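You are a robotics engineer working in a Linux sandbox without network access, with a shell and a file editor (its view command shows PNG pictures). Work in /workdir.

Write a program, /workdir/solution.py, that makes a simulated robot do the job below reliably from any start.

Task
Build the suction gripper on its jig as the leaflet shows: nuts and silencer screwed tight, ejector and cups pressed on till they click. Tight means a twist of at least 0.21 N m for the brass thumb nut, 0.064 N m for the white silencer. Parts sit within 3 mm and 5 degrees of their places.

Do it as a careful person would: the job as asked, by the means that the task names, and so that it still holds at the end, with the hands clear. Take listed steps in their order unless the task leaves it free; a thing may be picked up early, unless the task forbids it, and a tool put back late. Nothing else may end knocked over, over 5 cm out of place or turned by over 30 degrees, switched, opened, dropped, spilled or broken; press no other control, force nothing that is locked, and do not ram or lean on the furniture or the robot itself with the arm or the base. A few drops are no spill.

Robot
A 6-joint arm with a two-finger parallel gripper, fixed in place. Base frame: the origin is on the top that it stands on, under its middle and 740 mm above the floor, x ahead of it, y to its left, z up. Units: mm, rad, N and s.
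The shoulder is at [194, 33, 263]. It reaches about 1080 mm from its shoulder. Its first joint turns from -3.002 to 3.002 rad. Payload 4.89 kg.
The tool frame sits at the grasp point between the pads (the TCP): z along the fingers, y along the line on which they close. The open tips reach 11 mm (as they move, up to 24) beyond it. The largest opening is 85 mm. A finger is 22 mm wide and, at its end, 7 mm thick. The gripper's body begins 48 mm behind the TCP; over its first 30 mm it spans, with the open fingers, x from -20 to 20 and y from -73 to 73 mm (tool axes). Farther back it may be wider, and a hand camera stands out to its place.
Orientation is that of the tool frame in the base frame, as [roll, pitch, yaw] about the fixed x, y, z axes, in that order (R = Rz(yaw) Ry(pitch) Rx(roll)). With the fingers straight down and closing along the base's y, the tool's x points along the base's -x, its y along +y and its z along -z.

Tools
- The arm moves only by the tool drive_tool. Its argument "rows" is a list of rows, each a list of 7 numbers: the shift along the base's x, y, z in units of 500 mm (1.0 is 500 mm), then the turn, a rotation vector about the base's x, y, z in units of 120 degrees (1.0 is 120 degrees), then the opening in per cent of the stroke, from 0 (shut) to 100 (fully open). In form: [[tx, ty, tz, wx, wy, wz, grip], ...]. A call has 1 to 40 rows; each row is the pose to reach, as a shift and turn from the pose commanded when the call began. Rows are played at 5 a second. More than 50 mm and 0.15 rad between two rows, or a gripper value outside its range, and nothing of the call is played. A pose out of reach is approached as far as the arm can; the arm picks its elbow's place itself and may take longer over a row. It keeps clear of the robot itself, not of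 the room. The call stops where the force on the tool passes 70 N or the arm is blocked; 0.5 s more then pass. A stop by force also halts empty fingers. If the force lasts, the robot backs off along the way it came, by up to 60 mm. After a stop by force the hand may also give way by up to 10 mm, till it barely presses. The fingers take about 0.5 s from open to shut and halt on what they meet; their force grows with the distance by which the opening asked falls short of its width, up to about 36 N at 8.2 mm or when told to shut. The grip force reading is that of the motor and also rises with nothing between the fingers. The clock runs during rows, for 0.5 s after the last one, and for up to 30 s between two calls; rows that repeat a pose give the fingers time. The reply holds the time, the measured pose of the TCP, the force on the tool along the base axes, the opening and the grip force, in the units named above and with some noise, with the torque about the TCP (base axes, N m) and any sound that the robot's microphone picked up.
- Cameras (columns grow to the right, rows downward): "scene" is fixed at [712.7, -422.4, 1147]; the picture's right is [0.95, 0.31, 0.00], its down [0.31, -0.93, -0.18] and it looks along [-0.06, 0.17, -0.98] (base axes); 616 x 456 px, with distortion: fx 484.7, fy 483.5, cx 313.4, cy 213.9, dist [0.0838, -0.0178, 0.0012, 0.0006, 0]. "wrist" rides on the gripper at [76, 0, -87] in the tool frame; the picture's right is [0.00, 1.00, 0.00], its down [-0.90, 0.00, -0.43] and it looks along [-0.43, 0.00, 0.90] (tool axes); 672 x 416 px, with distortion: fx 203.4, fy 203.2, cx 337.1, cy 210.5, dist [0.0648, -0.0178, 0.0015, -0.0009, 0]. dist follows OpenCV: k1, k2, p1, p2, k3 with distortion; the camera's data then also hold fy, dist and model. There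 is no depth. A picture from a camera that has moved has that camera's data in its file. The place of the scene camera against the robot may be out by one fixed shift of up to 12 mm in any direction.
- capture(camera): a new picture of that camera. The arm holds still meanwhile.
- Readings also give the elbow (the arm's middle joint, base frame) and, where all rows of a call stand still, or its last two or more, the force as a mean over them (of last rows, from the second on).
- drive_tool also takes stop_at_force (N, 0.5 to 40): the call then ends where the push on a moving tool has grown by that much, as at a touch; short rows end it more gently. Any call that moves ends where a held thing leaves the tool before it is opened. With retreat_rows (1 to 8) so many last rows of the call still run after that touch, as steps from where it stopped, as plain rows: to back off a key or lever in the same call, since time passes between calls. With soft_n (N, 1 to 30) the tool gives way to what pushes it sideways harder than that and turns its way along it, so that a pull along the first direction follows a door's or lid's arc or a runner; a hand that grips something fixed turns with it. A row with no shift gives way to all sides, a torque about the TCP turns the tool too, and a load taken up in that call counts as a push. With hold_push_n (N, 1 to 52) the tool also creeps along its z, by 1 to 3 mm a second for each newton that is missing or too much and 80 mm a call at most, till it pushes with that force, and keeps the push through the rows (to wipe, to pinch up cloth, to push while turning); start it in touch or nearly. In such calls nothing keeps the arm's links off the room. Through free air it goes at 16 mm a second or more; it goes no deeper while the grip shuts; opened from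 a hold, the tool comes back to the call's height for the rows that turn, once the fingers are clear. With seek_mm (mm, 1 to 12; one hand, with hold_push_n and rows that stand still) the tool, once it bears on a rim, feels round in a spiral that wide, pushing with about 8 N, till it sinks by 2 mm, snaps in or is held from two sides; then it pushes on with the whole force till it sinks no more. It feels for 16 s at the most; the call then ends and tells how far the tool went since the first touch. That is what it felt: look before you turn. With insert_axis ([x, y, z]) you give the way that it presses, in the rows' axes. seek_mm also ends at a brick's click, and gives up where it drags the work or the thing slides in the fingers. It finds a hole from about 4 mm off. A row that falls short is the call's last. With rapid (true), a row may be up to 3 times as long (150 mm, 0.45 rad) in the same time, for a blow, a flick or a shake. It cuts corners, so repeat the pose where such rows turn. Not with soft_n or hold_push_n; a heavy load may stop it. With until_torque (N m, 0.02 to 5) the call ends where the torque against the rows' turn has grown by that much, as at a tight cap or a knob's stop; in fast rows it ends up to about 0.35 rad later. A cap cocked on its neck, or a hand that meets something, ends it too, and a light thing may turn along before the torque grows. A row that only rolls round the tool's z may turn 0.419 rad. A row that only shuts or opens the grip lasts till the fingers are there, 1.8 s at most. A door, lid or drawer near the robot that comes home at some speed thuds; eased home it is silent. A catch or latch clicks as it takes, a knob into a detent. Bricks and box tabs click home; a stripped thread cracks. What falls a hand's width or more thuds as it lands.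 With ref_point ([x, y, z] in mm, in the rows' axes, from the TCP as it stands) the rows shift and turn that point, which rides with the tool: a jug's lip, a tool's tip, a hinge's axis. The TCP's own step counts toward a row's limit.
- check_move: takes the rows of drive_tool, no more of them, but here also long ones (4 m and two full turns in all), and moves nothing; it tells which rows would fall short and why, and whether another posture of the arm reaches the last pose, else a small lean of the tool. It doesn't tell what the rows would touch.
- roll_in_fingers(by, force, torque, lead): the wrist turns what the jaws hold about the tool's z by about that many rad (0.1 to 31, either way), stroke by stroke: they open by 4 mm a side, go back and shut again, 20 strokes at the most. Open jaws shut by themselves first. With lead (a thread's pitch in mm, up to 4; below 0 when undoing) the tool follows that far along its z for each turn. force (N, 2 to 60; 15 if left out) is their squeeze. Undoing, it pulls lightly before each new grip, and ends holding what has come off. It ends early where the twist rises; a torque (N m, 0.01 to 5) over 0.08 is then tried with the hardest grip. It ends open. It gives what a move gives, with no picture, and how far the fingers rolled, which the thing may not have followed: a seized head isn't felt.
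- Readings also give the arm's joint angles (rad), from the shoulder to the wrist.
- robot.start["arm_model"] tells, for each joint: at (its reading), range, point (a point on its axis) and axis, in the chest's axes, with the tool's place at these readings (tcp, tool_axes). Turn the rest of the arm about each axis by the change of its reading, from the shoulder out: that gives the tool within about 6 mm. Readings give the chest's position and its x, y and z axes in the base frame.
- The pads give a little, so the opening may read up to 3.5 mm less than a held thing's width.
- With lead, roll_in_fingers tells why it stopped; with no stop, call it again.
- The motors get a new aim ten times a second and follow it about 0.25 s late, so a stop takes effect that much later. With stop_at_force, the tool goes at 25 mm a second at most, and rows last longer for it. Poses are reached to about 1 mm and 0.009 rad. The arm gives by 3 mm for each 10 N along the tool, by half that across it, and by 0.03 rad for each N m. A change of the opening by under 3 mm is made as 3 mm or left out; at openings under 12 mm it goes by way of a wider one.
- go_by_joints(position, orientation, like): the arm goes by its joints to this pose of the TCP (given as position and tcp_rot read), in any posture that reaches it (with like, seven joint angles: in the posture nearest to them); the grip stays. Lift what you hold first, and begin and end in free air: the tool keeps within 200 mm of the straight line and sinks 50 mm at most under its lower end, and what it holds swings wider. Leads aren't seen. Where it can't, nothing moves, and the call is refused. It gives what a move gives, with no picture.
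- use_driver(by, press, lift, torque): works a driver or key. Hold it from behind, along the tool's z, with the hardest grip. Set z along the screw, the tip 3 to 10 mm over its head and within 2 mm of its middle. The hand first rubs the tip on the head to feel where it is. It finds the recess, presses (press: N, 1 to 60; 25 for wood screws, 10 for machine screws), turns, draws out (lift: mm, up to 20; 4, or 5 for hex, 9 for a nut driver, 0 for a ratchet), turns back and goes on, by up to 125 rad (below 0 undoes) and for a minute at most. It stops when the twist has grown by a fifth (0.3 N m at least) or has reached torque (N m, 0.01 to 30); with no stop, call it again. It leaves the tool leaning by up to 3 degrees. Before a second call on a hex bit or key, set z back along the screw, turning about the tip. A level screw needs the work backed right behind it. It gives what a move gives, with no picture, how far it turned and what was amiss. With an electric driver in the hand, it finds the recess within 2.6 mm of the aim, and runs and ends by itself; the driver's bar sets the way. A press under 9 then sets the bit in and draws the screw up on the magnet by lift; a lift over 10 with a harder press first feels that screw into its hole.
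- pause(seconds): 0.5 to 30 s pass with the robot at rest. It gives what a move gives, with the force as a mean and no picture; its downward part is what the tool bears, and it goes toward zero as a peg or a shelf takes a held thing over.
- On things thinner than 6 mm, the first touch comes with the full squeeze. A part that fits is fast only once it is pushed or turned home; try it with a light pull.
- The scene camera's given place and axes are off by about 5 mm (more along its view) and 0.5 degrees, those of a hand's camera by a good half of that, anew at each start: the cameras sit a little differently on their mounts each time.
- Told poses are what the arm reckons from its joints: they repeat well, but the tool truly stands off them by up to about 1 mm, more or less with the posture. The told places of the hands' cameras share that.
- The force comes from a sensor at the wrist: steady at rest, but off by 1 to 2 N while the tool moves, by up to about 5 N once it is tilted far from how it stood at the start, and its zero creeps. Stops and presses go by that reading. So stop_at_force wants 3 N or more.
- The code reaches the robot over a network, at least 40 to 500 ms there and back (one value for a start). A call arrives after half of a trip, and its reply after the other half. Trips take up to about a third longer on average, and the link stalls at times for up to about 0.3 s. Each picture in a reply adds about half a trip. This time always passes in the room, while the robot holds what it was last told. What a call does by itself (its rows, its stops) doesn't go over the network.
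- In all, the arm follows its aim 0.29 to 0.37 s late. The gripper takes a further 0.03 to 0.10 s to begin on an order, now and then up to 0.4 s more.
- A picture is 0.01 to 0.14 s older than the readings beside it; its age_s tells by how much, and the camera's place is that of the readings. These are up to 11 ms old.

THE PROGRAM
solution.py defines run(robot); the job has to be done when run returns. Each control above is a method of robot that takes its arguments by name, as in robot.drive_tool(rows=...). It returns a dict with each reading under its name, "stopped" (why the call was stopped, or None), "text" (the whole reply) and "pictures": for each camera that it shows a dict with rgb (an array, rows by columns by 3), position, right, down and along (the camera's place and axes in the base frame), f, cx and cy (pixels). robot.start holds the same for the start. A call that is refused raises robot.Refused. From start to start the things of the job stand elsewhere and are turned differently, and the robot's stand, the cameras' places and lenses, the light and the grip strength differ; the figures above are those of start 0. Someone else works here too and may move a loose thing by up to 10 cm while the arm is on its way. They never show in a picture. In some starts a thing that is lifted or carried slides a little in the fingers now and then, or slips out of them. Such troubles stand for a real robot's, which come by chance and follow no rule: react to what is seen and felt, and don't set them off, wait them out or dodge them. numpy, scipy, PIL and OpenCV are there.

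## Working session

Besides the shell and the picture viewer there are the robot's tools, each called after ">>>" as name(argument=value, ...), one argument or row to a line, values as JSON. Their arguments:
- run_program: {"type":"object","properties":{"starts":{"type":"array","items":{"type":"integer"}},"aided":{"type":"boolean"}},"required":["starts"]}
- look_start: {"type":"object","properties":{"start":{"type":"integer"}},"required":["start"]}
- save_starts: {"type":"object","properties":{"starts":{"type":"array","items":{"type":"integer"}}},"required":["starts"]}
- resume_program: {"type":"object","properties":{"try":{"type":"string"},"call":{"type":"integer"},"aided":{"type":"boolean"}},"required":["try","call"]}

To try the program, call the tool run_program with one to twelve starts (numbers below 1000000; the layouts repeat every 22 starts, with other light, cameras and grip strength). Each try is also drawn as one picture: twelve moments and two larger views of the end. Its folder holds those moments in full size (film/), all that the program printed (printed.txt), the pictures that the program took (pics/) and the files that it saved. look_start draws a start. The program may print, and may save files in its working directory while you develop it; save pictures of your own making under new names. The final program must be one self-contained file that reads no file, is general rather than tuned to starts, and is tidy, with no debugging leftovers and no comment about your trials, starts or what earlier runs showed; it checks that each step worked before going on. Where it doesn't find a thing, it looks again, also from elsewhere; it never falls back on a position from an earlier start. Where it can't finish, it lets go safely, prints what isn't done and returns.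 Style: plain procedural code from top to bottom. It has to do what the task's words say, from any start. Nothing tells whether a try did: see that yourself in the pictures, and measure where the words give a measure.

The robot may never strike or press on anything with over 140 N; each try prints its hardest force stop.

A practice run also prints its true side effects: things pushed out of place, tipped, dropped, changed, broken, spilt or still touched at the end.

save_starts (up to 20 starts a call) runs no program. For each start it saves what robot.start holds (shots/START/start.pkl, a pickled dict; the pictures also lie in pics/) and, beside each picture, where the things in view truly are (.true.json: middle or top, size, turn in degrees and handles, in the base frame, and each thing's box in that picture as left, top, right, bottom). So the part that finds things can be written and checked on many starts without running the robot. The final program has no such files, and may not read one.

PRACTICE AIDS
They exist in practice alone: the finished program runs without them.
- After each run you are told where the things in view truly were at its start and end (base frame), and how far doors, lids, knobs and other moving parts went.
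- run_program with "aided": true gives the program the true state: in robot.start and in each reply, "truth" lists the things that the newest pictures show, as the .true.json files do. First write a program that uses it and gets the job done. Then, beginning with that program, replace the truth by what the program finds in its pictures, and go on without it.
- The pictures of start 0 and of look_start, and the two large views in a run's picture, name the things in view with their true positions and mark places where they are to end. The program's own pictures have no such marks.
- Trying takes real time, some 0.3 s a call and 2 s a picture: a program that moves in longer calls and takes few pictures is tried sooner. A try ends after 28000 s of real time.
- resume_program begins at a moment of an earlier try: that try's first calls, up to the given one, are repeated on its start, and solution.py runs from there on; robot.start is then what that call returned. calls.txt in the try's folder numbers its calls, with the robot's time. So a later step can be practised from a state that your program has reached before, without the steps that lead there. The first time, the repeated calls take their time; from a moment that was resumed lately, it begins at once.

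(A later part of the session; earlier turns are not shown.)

View /workdir/runs/025_start11/film.png

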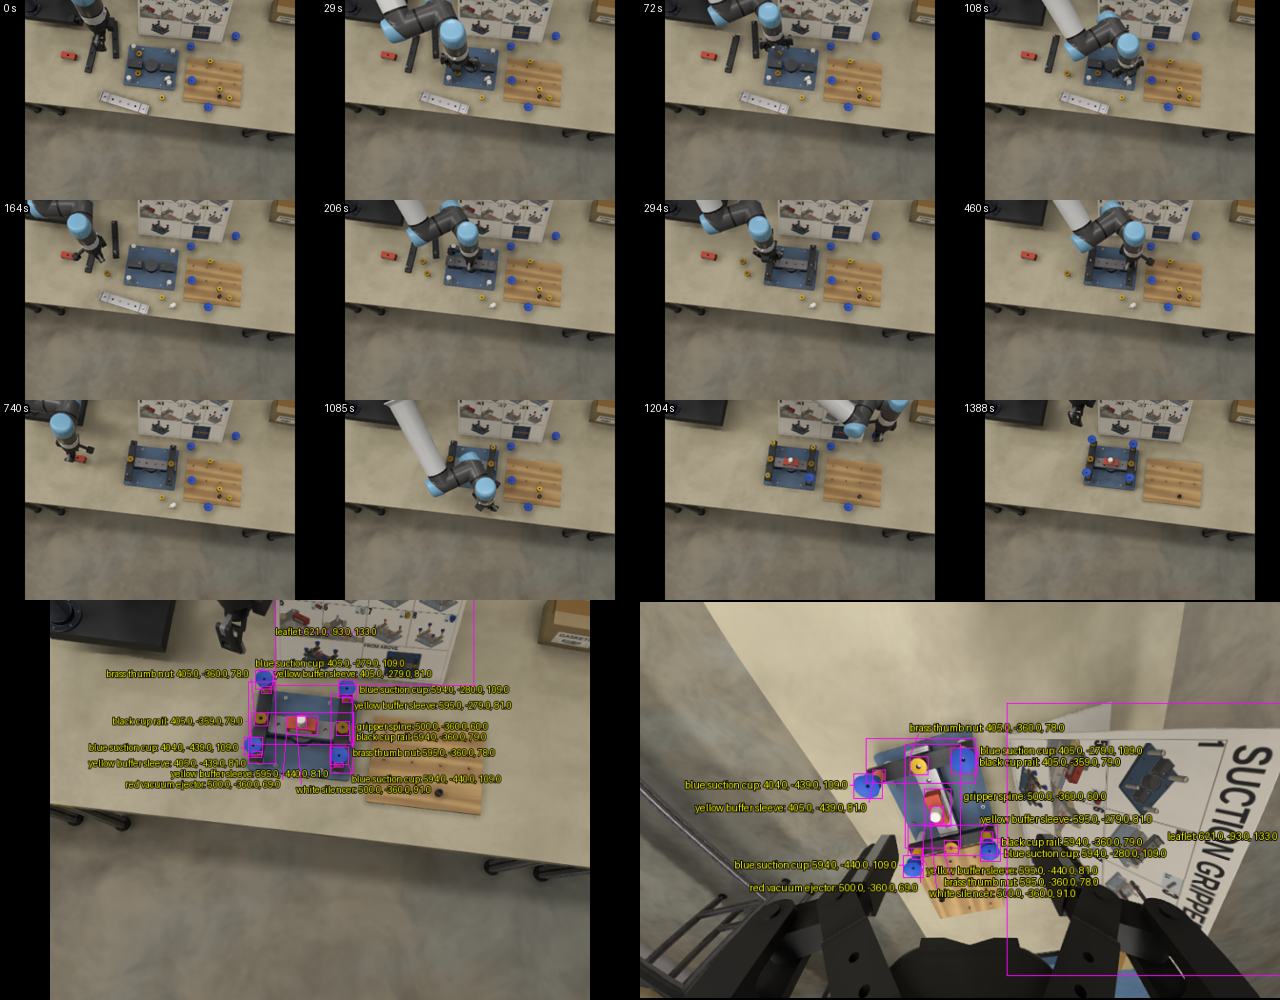

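```bash
cd /workdir; grep -v "^      #" runs/025_start11/log.txt | cut -c1-260
```

```text
== find_bench  call 0 t0 real 0
  calibrate True [ 500.2 -360.4    0. ] y0.1 ax[0. 0. 1.] eye [-2.17 -0.32 -0.31] [-0.02 -0.31  0.38]
  leaflet True [ 632.9 -191.     0. ] y1.0 ax[0. 0. 1.] -> [ 631.2 -188.6    0.7] y0.6 ax[-0.  0.  1.]
  scan: rail[ 200 -326   22] T0 0.84=0.86*0.76 err[-0.1 -1.6 -0.5] T0 | sleeve[ 570 -510   11] T0 0.84=0.90*0.81 err[ 0.5 -0.8 -0.2] T0 | ejector[  92 -355   13] T0 0.81=0.83*0.75 err[ 0.1 -0.7 -0.1] T0 | cup[ 700 -413   25] T0 0.76=0.85*0.75 err[ 0.4 -0.3 -0.
== clear_jig  call 38 t53.0 real 46
  scan: nut[ 432 -304   18] T0 0.74=0.81*0.77 err[ 0.6 -0.8 -0.1] T0
  pick nut[ 432 -304   18] T0 0.74=0.81*0.77 err[ 0.6 -0.8 -0.1] T0 tool [ 431.6 -303.8   38.1] y120.0 ax[ 0.  0. -1.] open 42
  colour nut 0.76 [ 431.7 -304.     9.8] y0.5 ax[-0. -0.  1.] err[ 0.7 -1.  -0.2] T0
  picked w27.5 in_hand [ 0.4  0.  28.3] y119.4 ax[-0. -0. -1.]
  in_hand moved [-0.5 -0.   0. ] [-0.  0.  0.] err[ 0.7 -1.  -0.6] T1
  let go nut [ 290.5 -421.2    0.1] y-29.3 ax[-0. -0.  1.] tool ax [ 0.  0. -1.]
  scan: silencer[ 583 -416   21] T90 0.48=0.72*0.50 err[ 1.1 -0.9 -0.1] T90
  pick silencer[ 583 -416   21] T90 0.48=0.72*0.50 err[ 1.1 -0.9 -0.1] T90 tool [ 583.1 -415.9   40.1] y129.2 ax[ 0.  0. -1.] open 46
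  colour silencer 0.63 [ 569.3 -426.5   20.8] y-52.5 ax[0.79 0.61 0.  ] err[ 0.9 -1.1 -0.2] T90
  picked w34.0 in_hand [ -0.7 -17.1  19.3] y-180.0 ax[-0.  1. -0.]
  in_hand moved [ 0.2  0.  -0. ] [ 0. -0. -0.] err[ 0.7 -0.9 -0.3] T90
  let go silencer [ 607.7 -550.3   10.8] y-52.8 ax[0.8 0.6 0. ] tool ax [ 0. -0. -1.]
  scan: nut[ 440 -405   18] T0 0.67=0.77*0.72 err[ 0.1 -0.1 -0.3] T0
  pick nut[ 440 -405   18] T0 0.67=0.77*0.72 err[ 0.1 -0.1 -0.3] T0 tool [ 440.1 -405.1   37.9] y-110.0 ax[-0.  0. -1.] open 42
  colour nut 0.74 [ 440.3 -404.9    9.7] y-0.1 ax[ 0. -0.  1.] err[ 0.3  0.1 -0.3] T0
  picked w30.0 in_hand [ 0.1 -0.  28.1] y-110.0 ax[-0.  0. -1.]
  in_hand moved [-0.5 -0.  -0. ] [ 0. -0. -0.] err[ 0.7  0.5 -1.2] T1
  let go nut [ 259.9 -360.8   -0.5] y-30.4 ax[-0. -0.  1.] tool ax [ 0.  0. -1.]
== mount spine call 105 t176.6 real 121
  scan: spine[ 395 -555   20] T0 0.66=0.79*0.59 err[-0.4 -0.6 -0.2] T0
  pick spine[ 395 -555   20] T0 0.66=0.79*0.59 err[-0.4 -0.6 -0.2] T0 tool [ 394.6 -554.6   25.9] y169.4 ax[ 0.  0. -1.] open 56
  colour spine 0.81 [ 394.8 -554.7    0.4] y169.3 ax[-0.  0.  1.] err[-0.2 -0.6 -0.1] T0
  picked w44.1 in_hand [ 0.2 -0.  25.3] y-0.0 ax[ 0.  0. -1.]
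  in_hand moved [ 0.2 -0.2  0. ] [-0.  -0.1 -0.1] err[-0.5  0.1 -0. ] T1
  feel spine [ 500.7 -360.2   65.3] y-179.9 ax[-0. -0. -1.]
  in after 6 calls at [-0.9  0.6  0.7]
  let go spine [ 499.4 -360.    40.7] y-179.8 ax[-0.    0.01  1.  ] tool ax [ 0.   -0.01 -1.  ]
  colour spine 0.75 [ 500.3 -360.1   40. ] y-179.9 ax[ 0. -0.  1.] err[ 0.3 -0.1 -0.5] T0
== mount rail call 132 t216.9 real 145
  scan: rail[ 200 -325   23] T0 0.85=0.88*0.75 err[ 0.1 -0.9 -0.5] T0 | nut[ 260 -362    8] T0 0.80=0.85*0.83 err[ 0.7 -0.7  0. ] T0
  pick rail[ 200 -325   23] T0 0.85=0.88*0.75 err[ 0.1 -0.9 -0.5] T0 tool [ 200.1 -324.9   29.9] y87.6 ax[ 0. -0. -1.] open 42
  colour rail 0.88 [ 200.  -324.9   -0.2] y87.7 ax[-0.  0.  1.] err[-0.  -0.9 -0.4] T0
  picked w30.0 in_hand [-0.6  0.  30.7] y0.0 ax[ 0. -0. -1.]
  in_hand moved [ 0.   0.2 -0.8] [-0.  -0.1 -0. ] err[ 0.1 -0.5  0.4] T0
  feel rail [ 594.5 -359.3   85.9] y90.2 ax[-0.  0. -1.]
  in after 3 calls at [-0.1  0.1  0.5]
  let go rail [ 594.6 -359.7   56.5] y90.1 ax[-0.  0.  1.] tool ax [ 0.  0. -1.]
  colour rail 0.68 [ 594.9 -359.9   56. ] y90.2 ax[ 0. -0.  1.] err[ 0.9 -0.9 -0.3] T0
== mount rail call 156 t258.0 real 168
  scan: rail[ 300 -236   22] T0 0.80=0.88*0.68 err[ 0.8 -1.  -0.7] T0
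  pick rail[ 300 -236   22] T0 0.80=0.88*0.68 err[ 0.8 -1.  -0.7] T0 tool [ 299.9 -236.    29.7] y101.7 ax[-0. -0. -1.] open 42
  colour rail 0.89 [ 299.7 -236.    -0.3] y101.8 ax[0. 0. 1.] err[ 0.7 -1.  -0.5] T0
  picked w30.0 in_hand [ 0.1 -0.  30.1] y-0.0 ax[-0.  0. -1.]
  in_hand moved [-0.1  0.4 -0. ] [-0.1 -0.   0.1] err[ 0.8 -0.2 -0.4] T0
  feel rail [ 405.5 -360.2   86.1] y90.2 ax[-0. -0. -1.]
  in after 5 calls at [-0.5  0.1 -0.2]
  let go rail [ 405.3 -360.1   56. ] y90.2 ax[-0. -0.  1.] tool ax [ 0.  0. -1.]
  colour rail 0.70 [ 405.2 -359.8   56. ] y90.5 ax[ 0. -0.  1.] err[ 0.2 -0.8 -0.3] T0
== mount nut call 183 t301.1 real 191
  scan: nut[ 291 -420    8] T0 0.81=0.86*0.83 err[ 0.1 -0.2  0.1] T0 | nut[ 260 -362    8] T0 0.79=0.85*0.81 err[ 0.5 -0.5  0.1] T0
  pick nut[ 260 -362    8] T0 0.79=0.85*0.81 err[ 0.5 -0.5  0.1] T0 tool [ 259.5 -361.5   28.2] y180.0 ax[ 0.  0. -1.] open 42
  colour nut 0.85 [ 259.8 -361.7    0. ] y-0.2 ax[-0. -0.  1.] err[ 0.8 -0.7  0. ] T0
  picked w29.6 in_hand [-0.   0.  28.6] y-179.9 ax[-0. -0. -1.]
  in_hand moved [ 0.1 -0.   0. ] [ 0.  0. -0.] err[0.5 0.4 0. ] T1
  feel nut [ 594.9 -359.7   98.6] y-149.7 ax[ 0.  0. -1.]
  in after 3 calls at [-0.  -0.4  7.2]
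  screwed 7.5
  colour nut 0.79 [ 595.1 -361.2   70. ] y30.2 ax[ 0. -0.  1.] err[ 0.1 -0.2 -0. ] T0
== mount nut call 209 t500.3 real 321
  scan: nut[ 291 -420    8] T0 0.47=0.51*0.78 err[-0.1 -0.4  0. ] T0
  pick nut[ 291 -420    8] T0 0.47=0.51*0.78 err[-0.1 -0.4  0. ] T0 tool [ 290.9 -420.4   28.2] y125.0 ax[ 0.  0. -1.] open 42
  colour nut 0.81 [ 290.9 -420.5   -0.1] y-0.9 ax[ 0. -0.  1.] err[-0.1 -0.5 -0.1] T0
  picked w29.2 in_hand [-0.1 -0.  28.6] y125.8 ax[ 0.  0. -1.]
  in_hand moved [-0. -0.  0.] [-0.  0. -0.] err[ 0.9 -0.8 -0.7] T1
  feel nut [ 404.9 -359.6   98.6] y140.6 ax[-0.  0. -1.]
  in after 3 calls at [ 0.2 -0.3  7.1]
  screwed 7.5
  colour nut 0.77 [ 404.8 -359.9   70. ] y14.8 ax[-0. -0.  1.] err[-0.2 -0.9 -0. ] T0
== mount ejector call 235 t704.8 real 458
  scan: ejector[  92 -354   13] T0 0.88=0.87*0.81 err[ 0.3 -0.2 -0.2] T0
  pick ejector[  92 -354   13] T0 0.88=0.87*0.81 err[ 0.3 -0.2 -0.2] T0 tool [  95.8 -354.5   30.1] y-4.3 ax[-0.2   0.02 -0.98] open 42
  colour ejector 0.92 [  92.  -354.3   -0.3] y-4.3 ax[-0. -0.  1.] err[ 0.  -0.3 -0.3] T0
  picked w30.0 in_hand [ 2.8 -0.  30.6] y0.0 ax[-0.2   0.   -0.98]
  in_hand moved [-0.5  0.2  0.7] [0.  0.2 0.1] err[-0.5 -0.6 -0.7] T0
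  let go ejector [ 140.2 -361.5   -0.9] y-4.7 ax[-0. -0.  1.] tool ax [-0.2   0.02 -0.98]
  scan: ejector[ 141 -362   13] T0 0.91=0.89*0.83 err[ 0.7 -1.   0. ] T0
  pick ejector[ 141 -362   13] T0 0.91=0.89*0.83 err[ 0.7 -1.   0. ] T0 tool [ 140.7 -362.    30.6] y175.3 ax[ 0.  0. -1.] open 42
  colour ejector 0.92 [ 140.7 -361.9    0. ] y-4.6 ax[-0. -0.  1.] err[ 0.7 -0.9  0. ] T0
  picked w30.0 in_hand [-0.1 -0.  30.2] y-180.0 ax[ 0.  0. -1.]
  in_hand moved [-0.3 -0.1  0.8] [-0.  -0.3 -0.1] err[ 0.5 -0.3 -0.7] T0
  feel ejector [ 500.2 -360.4   87. ] y179.7 ax[-0.01 -0.   -1.  ]
  in after 3 calls at [ 0.1 -0.1  0.8]
  let go ejector [ 500.2 -360.3   55.5] y-0.3 ax[-0.  0.  1.] tool ax [-0.01 -0.   -1.  ]
  colour ejector 0.90 [ 500.1 -360.6   56. ] y-0.2 ax[ 0. -0.  1.] err[ 0.1 -0.6 -0. ] T0
== mount silencer call 283 t780.4 real 516
  scan: sleeve[ 569 -510   11] T0 0.80=0.89*0.76 err[ 0.1 -0.7  0. ] T0 | silencer[ 623 -542   11] T90 0.49=0.78*0.46 err[ 0.8 -0.2 -0.1] T90
  pick silencer[ 623 -542   11] T90 0.49=0.78*0.46 err[ 0.8 -0.2 -0.1] T90 tool [ 638.7 -530.    26.6] y37.6 ax[-0.57 -0.44 -0.7 ] open 34
  colour silencer 0.39 [ 608.7 -553.2   10.8] y-52.3 ax[ 0.79  0.61 -0.  ] err[ 0.3 -0.7 -0.2] T90
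  picked w21.2 in_hand [-14.9  -0.   37.2] y53.8 ax[ 0.7   0.   -0.72]
  in_hand moved [-0.2  0.1  2. ] [ 0.  -0.5  0. ] err[ 1.2 -0.3 -2.1] T0
  let go silencer [ 471.3 -540.7   -2.1] y-36.5 ax[-0.01  0.    1.  ] tool ax [ 0.7   0.09 -0.71]
  scan: silencer[ 470 -541   17] T0 0.50=0.71*0.50 err[ 0.5 -1.2  0.2] T0
  pick silencer[ 470 -541   17] T0 0.50=0.71*0.50 err[ 0.5 -1.2  0.2] T0 tool [ 470.5 -541.2   37.2] y135.0 ax[ 0.  0. -1.] open 34
  colour silencer 0.79 [ 470.7 -541.1    0. ] y-0.6 ax[-0. -0.  1.] err[ 0.7 -1.1  0.1] T0
  picked w21.6 in_hand [ 0.3 -0.  37. ] y135.5 ax[-0.  0. -1.]
  in_hand moved [-0.9 -0.   1.7] [-0.   0.9  0. ] err[ 1.7 -1.2 -1.5] T0
  feel silencer [ 498.9 -359.9  112.7] y150.2 ax[ 0.02 -0.01 -1.  ]
  in after 8 calls at [ 1.  -0.1  1.5]
  screwed 2.7
  colour silencer 0.69 [ 499.9 -360.6   74. ] y14.7 ax[-0. -0.  1.] err[-0.1 -0.6  0.1] T0
== mount sleeve call 339 t960.1 real 637
  scan: sleeve[ 569 -510   11] T0 0.86=0.93*0.80 err[ 0.4 -0.7 -0.2] T0
  pick sleeve[ 569 -510   11] T0 0.86=0.93*0.80 err[ 0.4 -0.7 -0.2] T0 tool [ 569.4 -509.7   29. ] y-135.0 ax[ 0. -0. -1.] open 33
  colour sleeve 0.91 [ 569.3 -509.7   -0.2] y-0.7 ax[-0. -0.  1.] err[ 0.3 -0.7 -0.2] T0
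  picked w19.5 in_hand [-0.3 -0.  29.2] y-134.4 ax[-0.  0. -1.]
  in_hand moved [-0.3 -0.   0. ] [-0. -0.  0.] err[ 0.5 -0.1 -0.1] T0
  feel sleeve [ 594.1 -440.7   99.2] y-134.4 ax[ 0.  0. -1.]
  in after 3 calls at [ 0.   0.2 -0.2]
  let go sleeve [ 594.4 -440.3   69.8] y-0.3 ax[0.   0.01 1.  ] tool ax [-0. -0. -1.]
  colour sleeve 0.79 [ 594.5 -440.9   70. ] y0.0 ax[ 0. -0.  1.] err[ 0.5 -0.9 -0. ] T0
== mount sleeve call 362 t995.4 real 661
  scan: sleeve[ 780 -304   19] T0 0.80=0.89*0.76 err[ 0.2 -0.6 -0. ] T0
  pick sleeve[ 780 -304   19] T0 0.80=0.89*0.76 err[ 0.2 -0.6 -0. ] T0 tool [ 780.2 -303.6   37.1] y65.0 ax[ 0. -0. -1.] open 33
  colour sleeve 0.88 [ 780.4 -303.4    7.9] y-0.5 ax[0. 0. 1.] err[ 0.4 -0.4 -0.1] T0
  picked w19.5 in_hand [ 0.1 -0.  29.2] y65.5 ax[ 0.  0. -1.]
  in_hand moved [-0.   0.1  0. ] [ 0. -0.  0.] err[-0.6 -0.2 -0.6] T0
  feel sleeve [ 594.6 -280.4   99.2] y50.9 ax[ 0. -0. -1.]
  in after 3 calls at [ 0.1  0.2 -0.2]
  let go sleeve [ 594.9 -280.3   69.8] y-14.6 ax[-0.  0.  1.] tool ax [ 0. -0. -1.]
  colour sleeve 0.80 [ 595.  -280.3   70. ] y-14.6 ax[ 0. -0.  1.] err[-0.  -0.3 -0. ] T0
== mount sleeve call 386 t1034.6 real 687
  scan: sleeve[ 883 -476   19] T0 0.84=0.90*0.82 err[ 0.6 -0.7 -0.1] T0 | sleeve[ 834 -438   19] T0 0.80=0.90*0.75 err[ 0.5 -0.6 -0.1] T0
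  pick sleeve[ 883 -476   19] T0 0.84=0.90*0.82 err[ 0.6 -0.7 -0.1] T0 tool [ 878.5 -476.7   39.6] y-165.0 ax[ 0.19  0.05 -0.98] open 33
  colour sleeve 0.87 [ 882.4 -475.3    7.8] y-0.6 ax[-0.  0.  1.] err[ 0.4 -0.3 -0.2] T0
  picked w20.4 in_hand [ 2.1  0.  31.8] y-164.2 ax[-0.2  -0.   -0.98]
  in_hand moved [-1.3 -0.1  1.1] [-0.   0.1  0. ] err[ 2.3 -0.7 -1.1] T0
  let go sleeve [ 590.5 -541.    -1.3] y-30.7 ax[0. 0. 1.] tool ax [ 0.19 -0.06 -0.98]
  scan: sleeve[ 589 -541   11] T0 0.86=0.93*0.79 err[-0.  -0.8 -0.2] T0
  pick sleeve[ 589 -541   11] T0 0.86=0.93*0.79 err[-0.  -0.8 -0.2] T0 tool [ 589.  -540.8   29. ] y60.0 ax[ 0. -0. -1.] open 33
  colour sleeve 0.91 [ 588.6 -540.5   -0.3] y-0.0 ax[-0.  0.  1.] err[-0.4 -0.5 -0.3] T0
  picked w19.1 in_hand [ 0.1  0.  29.2] y60.1 ax[-0. -0. -1.]
  in_hand moved [-0.3  0.1  0. ] [ 0.  0. -0.] err[-0.1 -0.   0.1] T0
  feel sleeve [ 404.6 -439.3   99.2] y44.7 ax[ 0. -0. -1.]
  in after 3 calls at [ 0.   0.  -0.4]
  let go sleeve [ 404.5 -439.6   69.6] y-15.3 ax[ 0. -0.  1.] tool ax [-0.  0. -1.]
  colour sleeve 0.80 [ 404.7 -439.6   70. ] y-15.4 ax[ 0. -0.  1.] err[ 0.7 -0.6 -0. ] T0
== mount sleeve call 432 t1105.2 real 738
  scan: sleeve[ 834 -438   19] T0 0.78=0.89*0.73 err[ 0.3 -0.5 -0.2] T0
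  pick sleeve[ 834 -438   19] T0 0.78=0.89*0.73 err[ 0.3 -0.5 -0.2] T0 tool [ 834.3 -437.5   37. ] y145.0 ax[ 0.  0. -1.] open 33
  colour sleeve 0.87 [ 834.6 -437.4    7.7] y0.4 ax[-0.  0.  1.] err[ 0.6 -0.4 -0.3] T0
  picked w20.8 in_hand [-0.4  0.  28.9] y144.7 ax[ 0. -0. -1.]
  in_hand moved [ 0.  -0.1  0. ] [-0. -0. -0.] err[ 0.4 -0.1  0.3] T0
  feel sleeve [ 405.5 -279.2   98.9] y129.2 ax[-0.  0. -1.]
  in after 4 calls at [ 0.1 -0.  -0.3]
  let go sleeve [ 405.8 -279.6   69.9] y-15.4 ax[-0.  0.  1.] tool ax [ 0. -0. -1.]
  colour sleeve 0.79 [ 405.8 -279.7   70. ] y-15.5 ax[0. 0. 1.] err[-0.2 -0.7 -0. ] T0
== mount cup call 457 t1146.2 real 779
  scan: cup[ 700 -413   25] T0 0.76=0.87*0.72 err[ 0.3 -0.4 -0.1] T0
  pick cup[ 700 -413   25] T0 0.76=0.87*0.72 err[ 0.3 -0.4 -0.1] T0 tool [ 700.3 -413.3   44.9] y-105.0 ax[ 0. -0. -1.] open 52
  colour cup 0.86 [ 700.1 -413.4    8.2] y-0.7 ax[-0.  0.  1.] err[ 0.1 -0.4 -0.2] T0
  picked w32.8 in_hand [-0.2  0.  37. ] y-104.6 ax[-0. -0. -1.]
  in_hand moved [-0.4 -0.   0. ] [ 0.  0. -0.] err[-0.5 -0.3 -0.4] T0
  feel cup [ 593.9 -440.8  129. ] y-120.3 ax[ 0.  0. -1.]
  in after 3 calls at [-0.2  0.1  1.2]
  let go cup [ 594.1 -440.1   91.7] y-15.6 ax[0. 0. 1.] tool ax [-0. -0. -1.]
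  colour cup 0.89 [ 594.5 -440.2   92. ] y-15.7 ax[ 0. -0.  1.] err[ 0.5 -0.2 -0.4] T0
== mount cup call 482 t1184.7 real 823
  scan: cup[ 895 -157   17] T0 0.83=0.89*0.80 err[ 0.5 -0.2 -0.4] T0
  pick cup[ 895 -157   17] T0 0.83=0.89*0.80 err[ 0.5 -0.2 -0.4] T0 tool [ 894.5 -157.2   36.6] y180.0 ax[ 0. -0. -1.] open 52
  colour cup 0.88 [ 894.7 -157.3    0. ] y-0.2 ax[-0.  0.  1.] err[ 0.7 -0.3 -0.4] T0
!! Trying again: the cup has left the fingers.
  scan: cup[ 895 -158   17] T0 0.74=0.82*0.77 err[ 0.6 -0.3 -0.4] T0 | cup[ 680 -238   17] T0 0.72=0.86*0.68 err[ 0.  -0.7 -0.4] T0
  scan: cup[ 894 -158   17] T0 0.85=0.89*0.83 err[ 0.5 -0.1 -0.5] T0
  pick cup[ 894 -158   17] T0 0.85=0.89*0.83 err[ 0.5 -0.1 -0.5] T0 tool [ 894.5 -158.1   36.6] y180.0 ax[ 0. -0. -1.] open 52
  colour cup 0.88 [ 894.4 -158.2   -0. ] y-0.6 ax[-0.  0.  1.] err[ 0.4 -0.2 -0.4] T0
  picked w32.3 in_hand [ 0.4 -0.  37. ] y-179.5 ax[ 0.  0. -1.]
  in_hand moved [-0.4 -0.  -0. ] [0. 0. 0.] err[ 0.6  0.  -0.7] T0
  feel cup [ 594.8 -280.6  129. ] y165.5 ax[-0.  0. -1.]
  in after 4 calls at [ 0.3 -0.2  0.5]
  let go cup [ 595.5 -280.7   91.3] y-15.0 ax[-0.01  0.    1.  ] tool ax [ 0.01 -0.   -1.  ]
  colour cup 0.88 [ 594.9 -280.6   92. ] y-15.0 ax[ 0. -0.  1.] err[-0.1 -0.6 -0.4] T0
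== mount cup call 528 t1254.4 real 899
  scan: cup[ 680 -237   17] T0 0.81=0.89*0.78 err[ 0.2 -0.1 -0.2] T0
  pick cup[ 680 -237   17] T0 0.81=0.89*0.78 err[ 0.2 -0.1 -0.2] T0 tool [ 680.2 -237.1   36.8] y75.0 ax[-0.  0. -1.] open 52
  colour cup 0.87 [ 680.1 -237.     0.2] y0.0 ax[ 0. -0.  1.] err[ 0.1 -0.  -0.2] T0
  picked w31.9 in_hand [-0.2 -0.  37.1] y74.9 ax[ 0.  0. -1.]
  in_hand moved [-0.1  0.  -0. ] [-0.  0. -0.] err[-0.  -0.3 -0.5] T1
  feel cup [ 404.6 -439.5  129.1] y44.5 ax[ 0.  0. -1.]
  in after 24 calls at [-0.2  0.4 -0.4]
  let go cup [ 404.2 -439.7   89.7] y-30.5 ax[0.   0.01 1.  ] tool ax [ 0. -0. -1.]
  colour cup 0.86 [ 404.6 -439.3   92. ] y-30.4 ax[0. 0. 1.] err[ 0.6 -0.3 -0.4] T0
== mount cup call 575 t1342.6 real 1023
  scan: cup[ 787 -532   17] T0 0.81=0.89*0.78 err[ 0.3 -0.8 -0.3] T0
  pick cup[ 787 -532   17] T0 0.81=0.89*0.78 err[ 0.3 -0.8 -0.3] T0 tool [ 787.3 -531.8   36.7] y180.0 ax[ 0.  0. -1.] open 52
  colour cup 0.88 [ 787.2 -531.8    0.1] y0.4 ax[-0. -0.  1.] err[ 0.2 -0.8 -0.3] T0
  picked w32.3 in_hand [-0.1 -0.  37.8] y179.8 ax[ 0.  0. -1.]
  in_hand moved [ 0.3  0.  -0.1] [ 0.   2.7 -0. ] err[ 0.6 -0.  -0.6] T0
  feel cup [ 404.4 -278.7  129.6] y164.5 ax[ 0.04 -0.01 -1.  ]
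  in after 4 calls at [-0.7 -0.   1.5]
  let go cup [ 405.9 -279.2   91.7] y-15.7 ax[ 0. -0.  1.] tool ax [ 0.04 -0.01 -1.  ]
  colour cup 0.87 [ 405.7 -279.4   92. ] y-15.3 ax[0. 0. 1.] err[ 0.7 -0.4 -0.4] T0
!! The gripper is built.
real 1072.930950641632
```

```bash
cd /workdir; L=runs/025_start11/log.txt; awk '/== mount cup call 457/,/== mount cup call 575/' $L | grep -v capture | cut -c1-200 | awk 'NR>8' | grep -v "driv [0-9]*  t.*F\[.*w85" | sed 's/      #/#/' | head -120
```

```text
#465 drive 1  t1160.0 p[700.3, -413.6, 96.0] F[-0.4, 0.1, 0.4] w52.1/0.0
  colour cup 0.86 [ 700.1 -413.4    8.2] y-0.7 ax[-0.  0.  1.] err[ 0.1 -0.4 -0.2] T0
#467 drive 1  t1161.2 p[700.3, -413.9, 65.5] F[-0.4, 0.3, 0.8] w52.1/0.1
#468 drive 4 [6] t1162.8 p[699.5, -413.7, 45.2] F[-0.3, 0.5, 0.8] w52.1/0.1
#469 drive 3  t1164.5 p[700.2, -413.7, 45.2] F[0.4, 0.3, 0.8] w33.2/10.0 stopped in row 3: the held thing left the tool
#470 drive 3  t1166.0 p[700.4, -413.1, 94.9] F[-0.6, 0.2, 0.0] w32.8/5.2
  picked w32.8 in_hand [-0.2  0.  37. ] y-104.6 ax[-0. -0. -1.]
#471 drive 5  t1168.0 p[596.1, -440.9, 168.0] F[-0.2, 0.5, -0.3] w32.8/5.6
#472 drive 1  t1169.0 p[596.2, -440.9, 168.0] F[-0.5, 0.6, -0.3] w32.8/6.0
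  in_hand moved [-0.4 -0.   0. ] [ 0.  0. -0.] err[-0.5 -0.3 -0.4] T0
  feel cup [ 593.9 -440.8  129. ] y-120.3 ax[ 0.  0. -1.]
#474 drive 1  t1170.3 p[590.7, -438.6, 146.4] F[-0.4, 0.4, 0.7] w37.6/22.5
#475 drive 8 [3.5] t1172.6 p[591.2, -439.0, 138.8] F[-0.1, 0.7, 1.2] w39.3/42.6 stopped in row 8: FORCE
#476 drive 13 [3.5] t1176.0 p[593.7, -440.7, 130.2] F[-0.2, -0.2, 1.1] w39.3/41.8 stopped in row 13: FORCE
  in after 3 calls at [-0.2  0.1  1.2]
#477 drive 3  t1177.3 p[593.7, -440.7, 130.2] F[-0.7, 0.2, 0.8] w39.3/42.3
#478 drive 14 [28] t1180.8 p[593.8, -440.7, 128.7] F[-0.5, 1.6, 1.9] w39.3/42.5 heard: snap stopped in row 14: FORCE
  let go cup [ 594.1 -440.1   91.7] y-15.6 ax[0. 0. 1.] tool ax [-0. -0. -1.]
#479 drive 3  t1182.3 p[593.8, -440.8, 127.9] F[-0.6, 0.1, 0.5] w50.4/0.1
#480 drive 3  t1183.7 p[593.8, -440.7, 177.8] F[-0.3, 0.6, 0.1] w50.4/0.1
#481 drive 1  t1184.7 p[593.8, -440.7, 178.0] F[-0.7, 0.1, 0.1] w50.4/0.1
  colour cup 0.89 [ 594.5 -440.2   92. ] y-15.7 ax[ 0. -0.  1.] err[ 0.5 -0.2 -0.4] T0
== mount cup call 482 t1184.7 real 823
#483 drive 13  t1188.9 p[895.1, -162.1, 100.1] F[-0.5, 0.0, 0.1] w85.3/0.2
#484 drive 1  t1189.9 p[895.0, -162.3, 100.1] F[-0.5, 0.1, 0.0] w85.3/0.1
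#486 drive 18  t1195.1 p[888.9, -156.2, 100.3] F[-0.5, 0.4, 0.3] w85.3/0.1
#487 drive 1  t1196.1 p[888.9, -156.2, 100.4] F[-0.7, 0.2, 0.4] w85.3/0.0
  scan: cup[ 895 -157   17] T0 0.83=0.89*0.80 err[ 0.5 -0.2 -0.4] T0
  pick cup[ 895 -157   17] T0 0.83=0.89*0.80 err[ 0.5 -0.2 -0.4] T0 tool [ 894.5 -157.2   36.6] y180.0 ax[ 0. -0. -1.] open 52
#489 drive 3  t1198.6 p[894.3, -157.5, 85.5] F[-0.1, 0.1, 0.6] w52.5/0.1
#490 drive 1  t1199.5 p[894.3, -157.5, 85.7] F[-0.4, 0.5, 0.6] w52.5/0.2
  colour cup 0.88 [ 894.7 -157.3    0. ] y-0.2 ax[-0.  0.  1.] err[ 0.7 -0.3 -0.4] T0
#492 drive 1  t1200.8 p[894.2, -157.4, 55.9] F[-0.8, 0.5, 0.4] w52.5/0.0
#493 drive 4 [6] t1202.3 p[894.6, -157.3, 35.7] F[-0.3, 0.4, 0.1] w52.5/0.1
#494 drive 3  t1204.1 p[894.6, -157.3, 35.7] F[-0.4, 0.4, 0.3] w34.0/4.6 stopped in row 3: the held thing left the tool
#495 drive 3  t1205.3 p[894.4, -157.3, 85.5] F[-0.6, 0.1, 0.2] w32.3/0.1 stopped in row 3: the held thing left the tool
!! Trying again: the cup has left the fingers.
#496 drive 3  t1206.9 p[894.5, -157.3, 85.7] F[-0.1, 0.0, 0.1] w46.4/0.0
#497 drive 5  t1208.8 p[832.8, -156.9, 201.3] F[-0.3, -0.4, 0.2] w85.3/0.1
#498 drive 1  t1209.8 p[832.8, -156.8, 201.4] F[-0.3, -0.1, 0.3] w85.3/0.0
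#500 drive 15  t1213.8 p[894.1, -219.1, 201.7] F[-0.5, 0.5, 0.8] w85.3/0.1
#501 drive 1  t1214.8 p[894.1, -219.1, 201.8] F[-0.5, 0.3, 0.7] w85.3/0.1
  scan: cup[ 895 -158   17] T0 0.74=0.82*0.77 err[ 0.6 -0.3 -0.4] T0 | cup[ 680 -238   17] T0 0.72=0.86*0.68 err[ 0.  -0.7 -0.4] T0
#503 drive 5  t1217.9 p[895.5, -163.7, 100.7] F[-0.6, -0.3, 0.8] w85.3/0.2
#504 drive 1  t1218.9 p[895.5, -163.8, 100.7] F[-0.5, 0.0, 0.6] w85.3/0.0
#506 drive 18  t1224.1 p[889.0, -158.0, 101.0] F[-0.3, 0.3, 1.0] w85.3/0.0
#507 drive 1  t1225.1 p[888.9, -158.0, 101.1] F[-0.2, -0.1, 0.9] w85.3/0.1
  scan: cup[ 894 -158   17] T0 0.85=0.89*0.83 err[ 0.5 -0.1 -0.5] T0
  pick cup[ 894 -158   17] T0 0.85=0.89*0.83 err[ 0.5 -0.1 -0.5] T0 tool [ 894.5 -158.1   36.6] y180.0 ax[ 0. -0. -1.] open 52
#509 drive 3  t1227.5 p[894.5, -158.3, 86.9] F[-0.9, 0.5, 1.2] w52.5/0.1
#510 drive 1  t1228.5 p[894.5, -158.3, 86.9] F[-0.8, 0.7, 0.9] w52.5/0.0
  colour cup 0.88 [ 894.4 -158.2   -0. ] y-0.6 ax[-0.  0.  1.] err[ 0.4 -0.2 -0.4] T0
#512 drive 1  t1229.8 p[894.6, -158.2, 56.8] F[-0.7, 0.7, 0.5] w52.5/0.0
#513 drive 4 [6] t1231.3 p[894.6, -158.3, 36.1] F[-0.7, 0.0, 0.7] w52.5/0.2
#514 drive 3  t1232.9 p[894.8, -158.2, 37.0] F[-0.4, -0.1, 1.7] w32.3/6.5
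#515 drive 3  t1234.2 p[894.2, -158.0, 86.3] F[-0.5, 0.5, -0.3] w32.3/6.4
  picked w32.3 in_hand [ 0.4 -0.  37. ] y-179.5 ax[ 0.  0. -1.]
#516 drive 10  t1237.4 p[596.6, -279.8, 167.8] F[-0.2, 0.6, 0.4] w32.3/6.9
#517 drive 1  t1238.4 p[596.7, -279.9, 167.7] F[0.0, 0.3, 0.4] w32.3/6.0
  in_hand moved [-0.4 -0.  -0. ] [0. 0. 0.] err[ 0.6  0.  -0.7] T0
  feel cup [ 594.8 -280.6  129. ] y165.5 ax[-0.  0. -1.]
#519 drive 1  t1239.5 p[595.3, -276.8, 146.3] F[-0.4, 0.0, 0.6] w32.3/6.5
#520 drive 8 [3.5] t1241.6 p[595.5, -276.9, 138.8] F[0.0, -0.1, 1.7] w32.3/7.3 stopped in row 7: FORCE
#521 drive 13 [3.5] t1244.1 p[595.3, -280.7, 137.2] F[-0.4, 0.9, 0.4] w35.9/27.9 stopped in row 10: FORCE
#522 drive 5 [10] t1245.9 p[595.1, -280.8, 129.5] F[1.5, 0.3, 2.1] w38.4/29.8
  in after 4 calls at [ 0.3 -0.2  0.5]
#523 drive 3  t1247.2 p[595.1, -280.8, 129.4] F[0.0, 0.4, 3.4] w38.4/41.7
#524 drive 14 [28] t1250.6 p[595.2, -280.7, 128.3] F[-1.0, 0.4, 2.3] w38.4/42.1 heard: snap stopped in row 14: FORCE
  let go cup [ 595.5 -280.7   91.3] y-15.0 ax[-0.01  0.    1.  ] tool ax [ 0.01 -0.   -1.  ]
#525 drive 3  t1252.1 p[595.2, -280.6, 126.9] F[-0.5, 0.5, 0.6] w49.6/0.0
#526 drive 3  t1253.5 p[595.3, -280.3, 177.2] F[-0.3, -0.3, -0.4] w49.6/0.1
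#527 drive 1  t1254.4 p[595.4, -280.5, 177.2] F[-0.6, -0.4, 0.0] w49.6/0.0
  colour cup 0.88 [ 594.9 -280.6   92. ] y-15.0 ax[ 0. -0.  1.] err[-0.1 -0.6 -0.4] T0
== mount cup call 528 t1254.4 real 899
#529 drive 5  t1257.0 p[673.9, -237.1, 99.5] F[-0.6, 0.0, 0.5] w85.3/0.0
#530 drive 1  t1258.0 p[673.8, -237.3, 99.7] F[-0.8, 0.2, 0.2] w85.3/0.0
#532 drive 16  t1262.6 p[681.7, -232.6, 100.0] F[-0.6, 0.2, 0.7] w85.3/0.1
#533 drive 1  t1263.6 p[681.7, -232.6, 99.9] F[-0.6, 0.3, 0.3] w85.3/0.0
  scan: cup[ 680 -237   17] T0 0.81=0.89*0.78 err[ 0.2 -0.1 -0.2] T0
  pick cup[ 680 -237   17] T0 0.81=0.89*0.78 err[ 0.2 -0.1 -0.2] T0 tool [ 680.2 -237.1   36.8] y75.0 ax[-0.  0. -1.] open 52
#535 drive 3  t1266.1 p[680.3, -237.1, 86.1] F[-0.3, 0.2, 0.5] w52.5/0.0
#536 drive 1  t1267.1 p[680.3, -237.0, 86.1] F[-0.2, 0.5, 0.9] w52.5/0.0
  colour cup 0.87 [ 680.1 -237.     0.2] y0.0 ax[ 0. -0.  1.] err[ 0.1 -0.  -0.2] T0
#538 drive 1  t1268.3 p[679.7, -237.0, 55.7] F[-0.6, 0.4, 0.6] w52.5/0.1
#539 drive 1  t1269.3 p[679.7, -236.8, 56.3] F[-0.2, 0.6, 0.7] w52.5/0.0
#540 drive 4 [6] t1270.8 p[680.1, -236.8, 36.4] F[-1.1, 0.6, 1.2] w52.5/0.1
#541 drive 3  t1272.6 p[679.8, -237.0, 37.3] F[-0.7, 0.3, 2.7] w31.9/7.1
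#542 drive 3  t1273.9 p[679.7, -237.0, 86.5] F[-0.5, 0.3, 0.5] w31.9/6.7
  picked w31.9 in_hand [-0.2 -0.  37.1] y74.9 ax[ 0.  0. -1.]
#543 drive 12  t1277.6 p[403.6, -439.2, 167.5] F[0.1, -0.1, 0.9] w31.9/6.8
#544 drive 1  t1278.6 p[403.9, -439.2, 167.0] F[-0.4, 0.1, 0.6] w31.9/6.0
  in_hand moved [-0.1  0.  -0. ] [-0.  0. -0.] err[-0.  -0.3 -0.5] T1
  feel cup [ 404.6 -439.5  129.1] y44.5 ax[ 0.  0. -1.]
#546 drive 1  t1279.7 p[406.5, -442.0, 145.4] F[-0.6, 0.7, 0.5] w31.9/6.9
#547 drive 8 [3.5] t1281.6 p[406.6, -442.0, 139.2] F[-0.4, 0.3, 1.2] w31.9/6.7 stopped in row 7: FORCE
#548 drive 13 [3.5] t1283.9 p[404.6, -439.3, 139.1] F[-0.8, 0.0, 1.7] w31.9/6.7 stopped in row 9: FORCE
#549 drive 13 [3.5] t1286.2 p[404.9, -440.5, 139.1] F[-0.4, 0.4, 1.1] w31.9/6.8 stopped in row 8: FORCE
#550 drive 13 [3.5] t1288.7 p[403.7, -439.8, 138.1] F[-0.6, 0.4, 0.7] w31.9/6.5 stopped in row 10: FORCE
#551 drive 13 [3.5] t1291.1 p[405.4, -438.9, 139.1] F[-0.5, 0.3, 1.2] w31.9/6.2 stopped in row 9: FORCE
#552 drive 13 [3.5] t1293.6 p[404.3, -438.8, 138.3] F[-0.4, 0.6, 1.5] w31.9/6.4 stopped in row 10: FORCE
#553 drive 13 [3.5] t1296.0 p[405.3, -439.8, 139.0] F[-0.6, 0.6, 1.3] w31.9/7.0 stopped in row 9: FORCE
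#554 drive 13 [3.5] t1298.2 p[404.4, -440.7, 138.9] F[-1.1, -0.3, 1.5] w31.9/6.8 stopped in row 8: FORCE
#555 drive 13 [3.5] t1300.7 p[403.0, -438.5, 138.8] F[-0.8, 0.6, 1.5] w31.9/6.7 stopped in row 10: FORCE
#556 drive 13 [3.5] t1303.1 p[404.8, -438.5, 138.2] F[-0.1, 0.2, 1.1] w31.9/6.6 stopped in row 9: FORCE
#557 drive 13 [3.5] t1305.6 p[406.3, -439.5, 138.5] F[-0.1, 0.2, 1.2] w31.9/6.7 stopped in row 9: FORCE
#558 drive 13 [3.5] t1307.9 p[403.4, -440.2, 138.6] F[-0.4, 0.5, 1.2] w31.9/6.9 stopped in row 9: FORCE
#559 drive 13 [3.5] t1310.2 p[405.4, -440.4, 138.7] F[-0.3, 0.8, 1.4] w31.9/6.7 stopped in row 9: FORCE
#560 drive 13 [3.5] t1312.7 p[404.1, -437.7, 138.7] F[-0.7, 0.6, 1.3] w31.9/6.7 stopped in row 9: FORCE
#561 drive 13 [3.5] t1315.1 p[406.2, -438.7, 138.4] F[-0.2, 0.4, 1.8] w31.9/6.9 stopped in row 9: FORCE
#562 drive 13 [3.5] t1317.6 p[403.0, -438.9, 138.4] F[-0.5, 0.5, 1.1] w31.9/6.9 stopped in row 10: FORCE
#563 drive 13 [3.5] t1319.9 p[405.0, -437.7, 138.7] F[-0.6, 0.4, 1.5] w31.9/6.5 stopped in row 9: FORCE
#564 drive 13 [3.5] t1322.2 p[404.1, -440.9, 138.3] F[-0.4, 0.2, 1.4] w31.9/6.4 stopped in row 9: FORCE
#565 drive 13 [3.5] t1324.6 p[405.9, -440.8, 138.5] F[-0.6, -0.3, 1.0] w31.9/6.6 stopped in row 9: FORCE
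#566 drive 13 [3.5] t1327.0 p[402.5, -440.3, 138.6] F[-0.9, 0.3, 1.5] w31.9/6.2 stopped in row 9: FORCE
#567 drive 13 [3.5] t1329.4 p[404.8, -442.4, 138.3] F[-1.2, 0.4, 1.7] w31.9/6.2 stopped in row 9: FORCE
#568 drive 13 [3.5] t1332.0 p[404.6, -439.8, 137.4] F[-0.1, 0.2, 1.4] w31.9/7.4 stopped in row 10: FORCE
#569 drive 5 [10] t1334.5 p[404.4, -439.1, 128.7] F[-1.0, 0.2, 0.5] w38.9/31.3
  in after 24 calls at [-0.2  0.4 -0.4]
#570 drive 3  t1335.8 p[404.4, -439.1, 128.7] F[-0.7, 0.4, 0.6] w38.9/41.8
#571 drive 14 [28] t1338.8 p[404.3, -439.3, 126.8] F[-1.8, 0.4, 1.8] w38.9/42.5 heard: snap stopped in row 12: FORCE
```

```bash
cd /workdir; ls runs; grep -l seek_mm *.py; grep -n -i "seek\|felt\|spiral" runs/*/printed.txt runs/*/log.txt 2>/dev/null | cut -c1-420 | head -30
```

```text
003_start4
004_start4
005_start4
006_start11
007_start11
008_start11
009_start11
010_start11
011_start11
012_start11
013_start11
014_start11
015_start11
016_start11
017_start11
018_start11
019_start11
020_start11
021_start11
022_start0
022_start1
022_start12
022_start15
022_start18
022_start20
022_start24
022_start32
022_start35
022_start36
022_start7
022_start9
023_start0
023_start12
023_start18
023_start20
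023_start23
023_start36
023_start7
023_start9
024_start11
025_start11
x1.py
runs/010_start11/log.txt:51:   #115 drive 3 {'hold_push_n': 10, 'seek_mm': 4} t171.4 p[406.1, -360.6, 86.8] F[-8.4, 6.2, 9.7] T[-0.03, 0.0, 0.03] w30.0/42.2 the tool went since the first touch: [0.5, 0.6, -0.2] {'the tool went since the first touch': [0.5, 0.6, -0.2]}
runs/010_start11/log.txt:52:  seek end [ 0.47  0.1  -0.75] yaw -0.18 ax [ 0.01 -0.01  1.  ]
runs/018_start11/log.txt:24:   #218 drive 3 {'hold_push_n': 5, 'seek_mm': 3} t469.5 p[493.2, -351.1, 117.4] F[-3.6, 1.5, 4.3] T[-0.23, -0.43, 0.23] w21.2/42.8 the tool went since the first touch: [-0.3, -1.8, -2.4] heard: pop {'heard': 'pop'}
runs/018_start11/log.txt:25:  seek end [1.86 0.91 6.04] yaw 1.00 ax [-0.   -0.02  1.  ]
```

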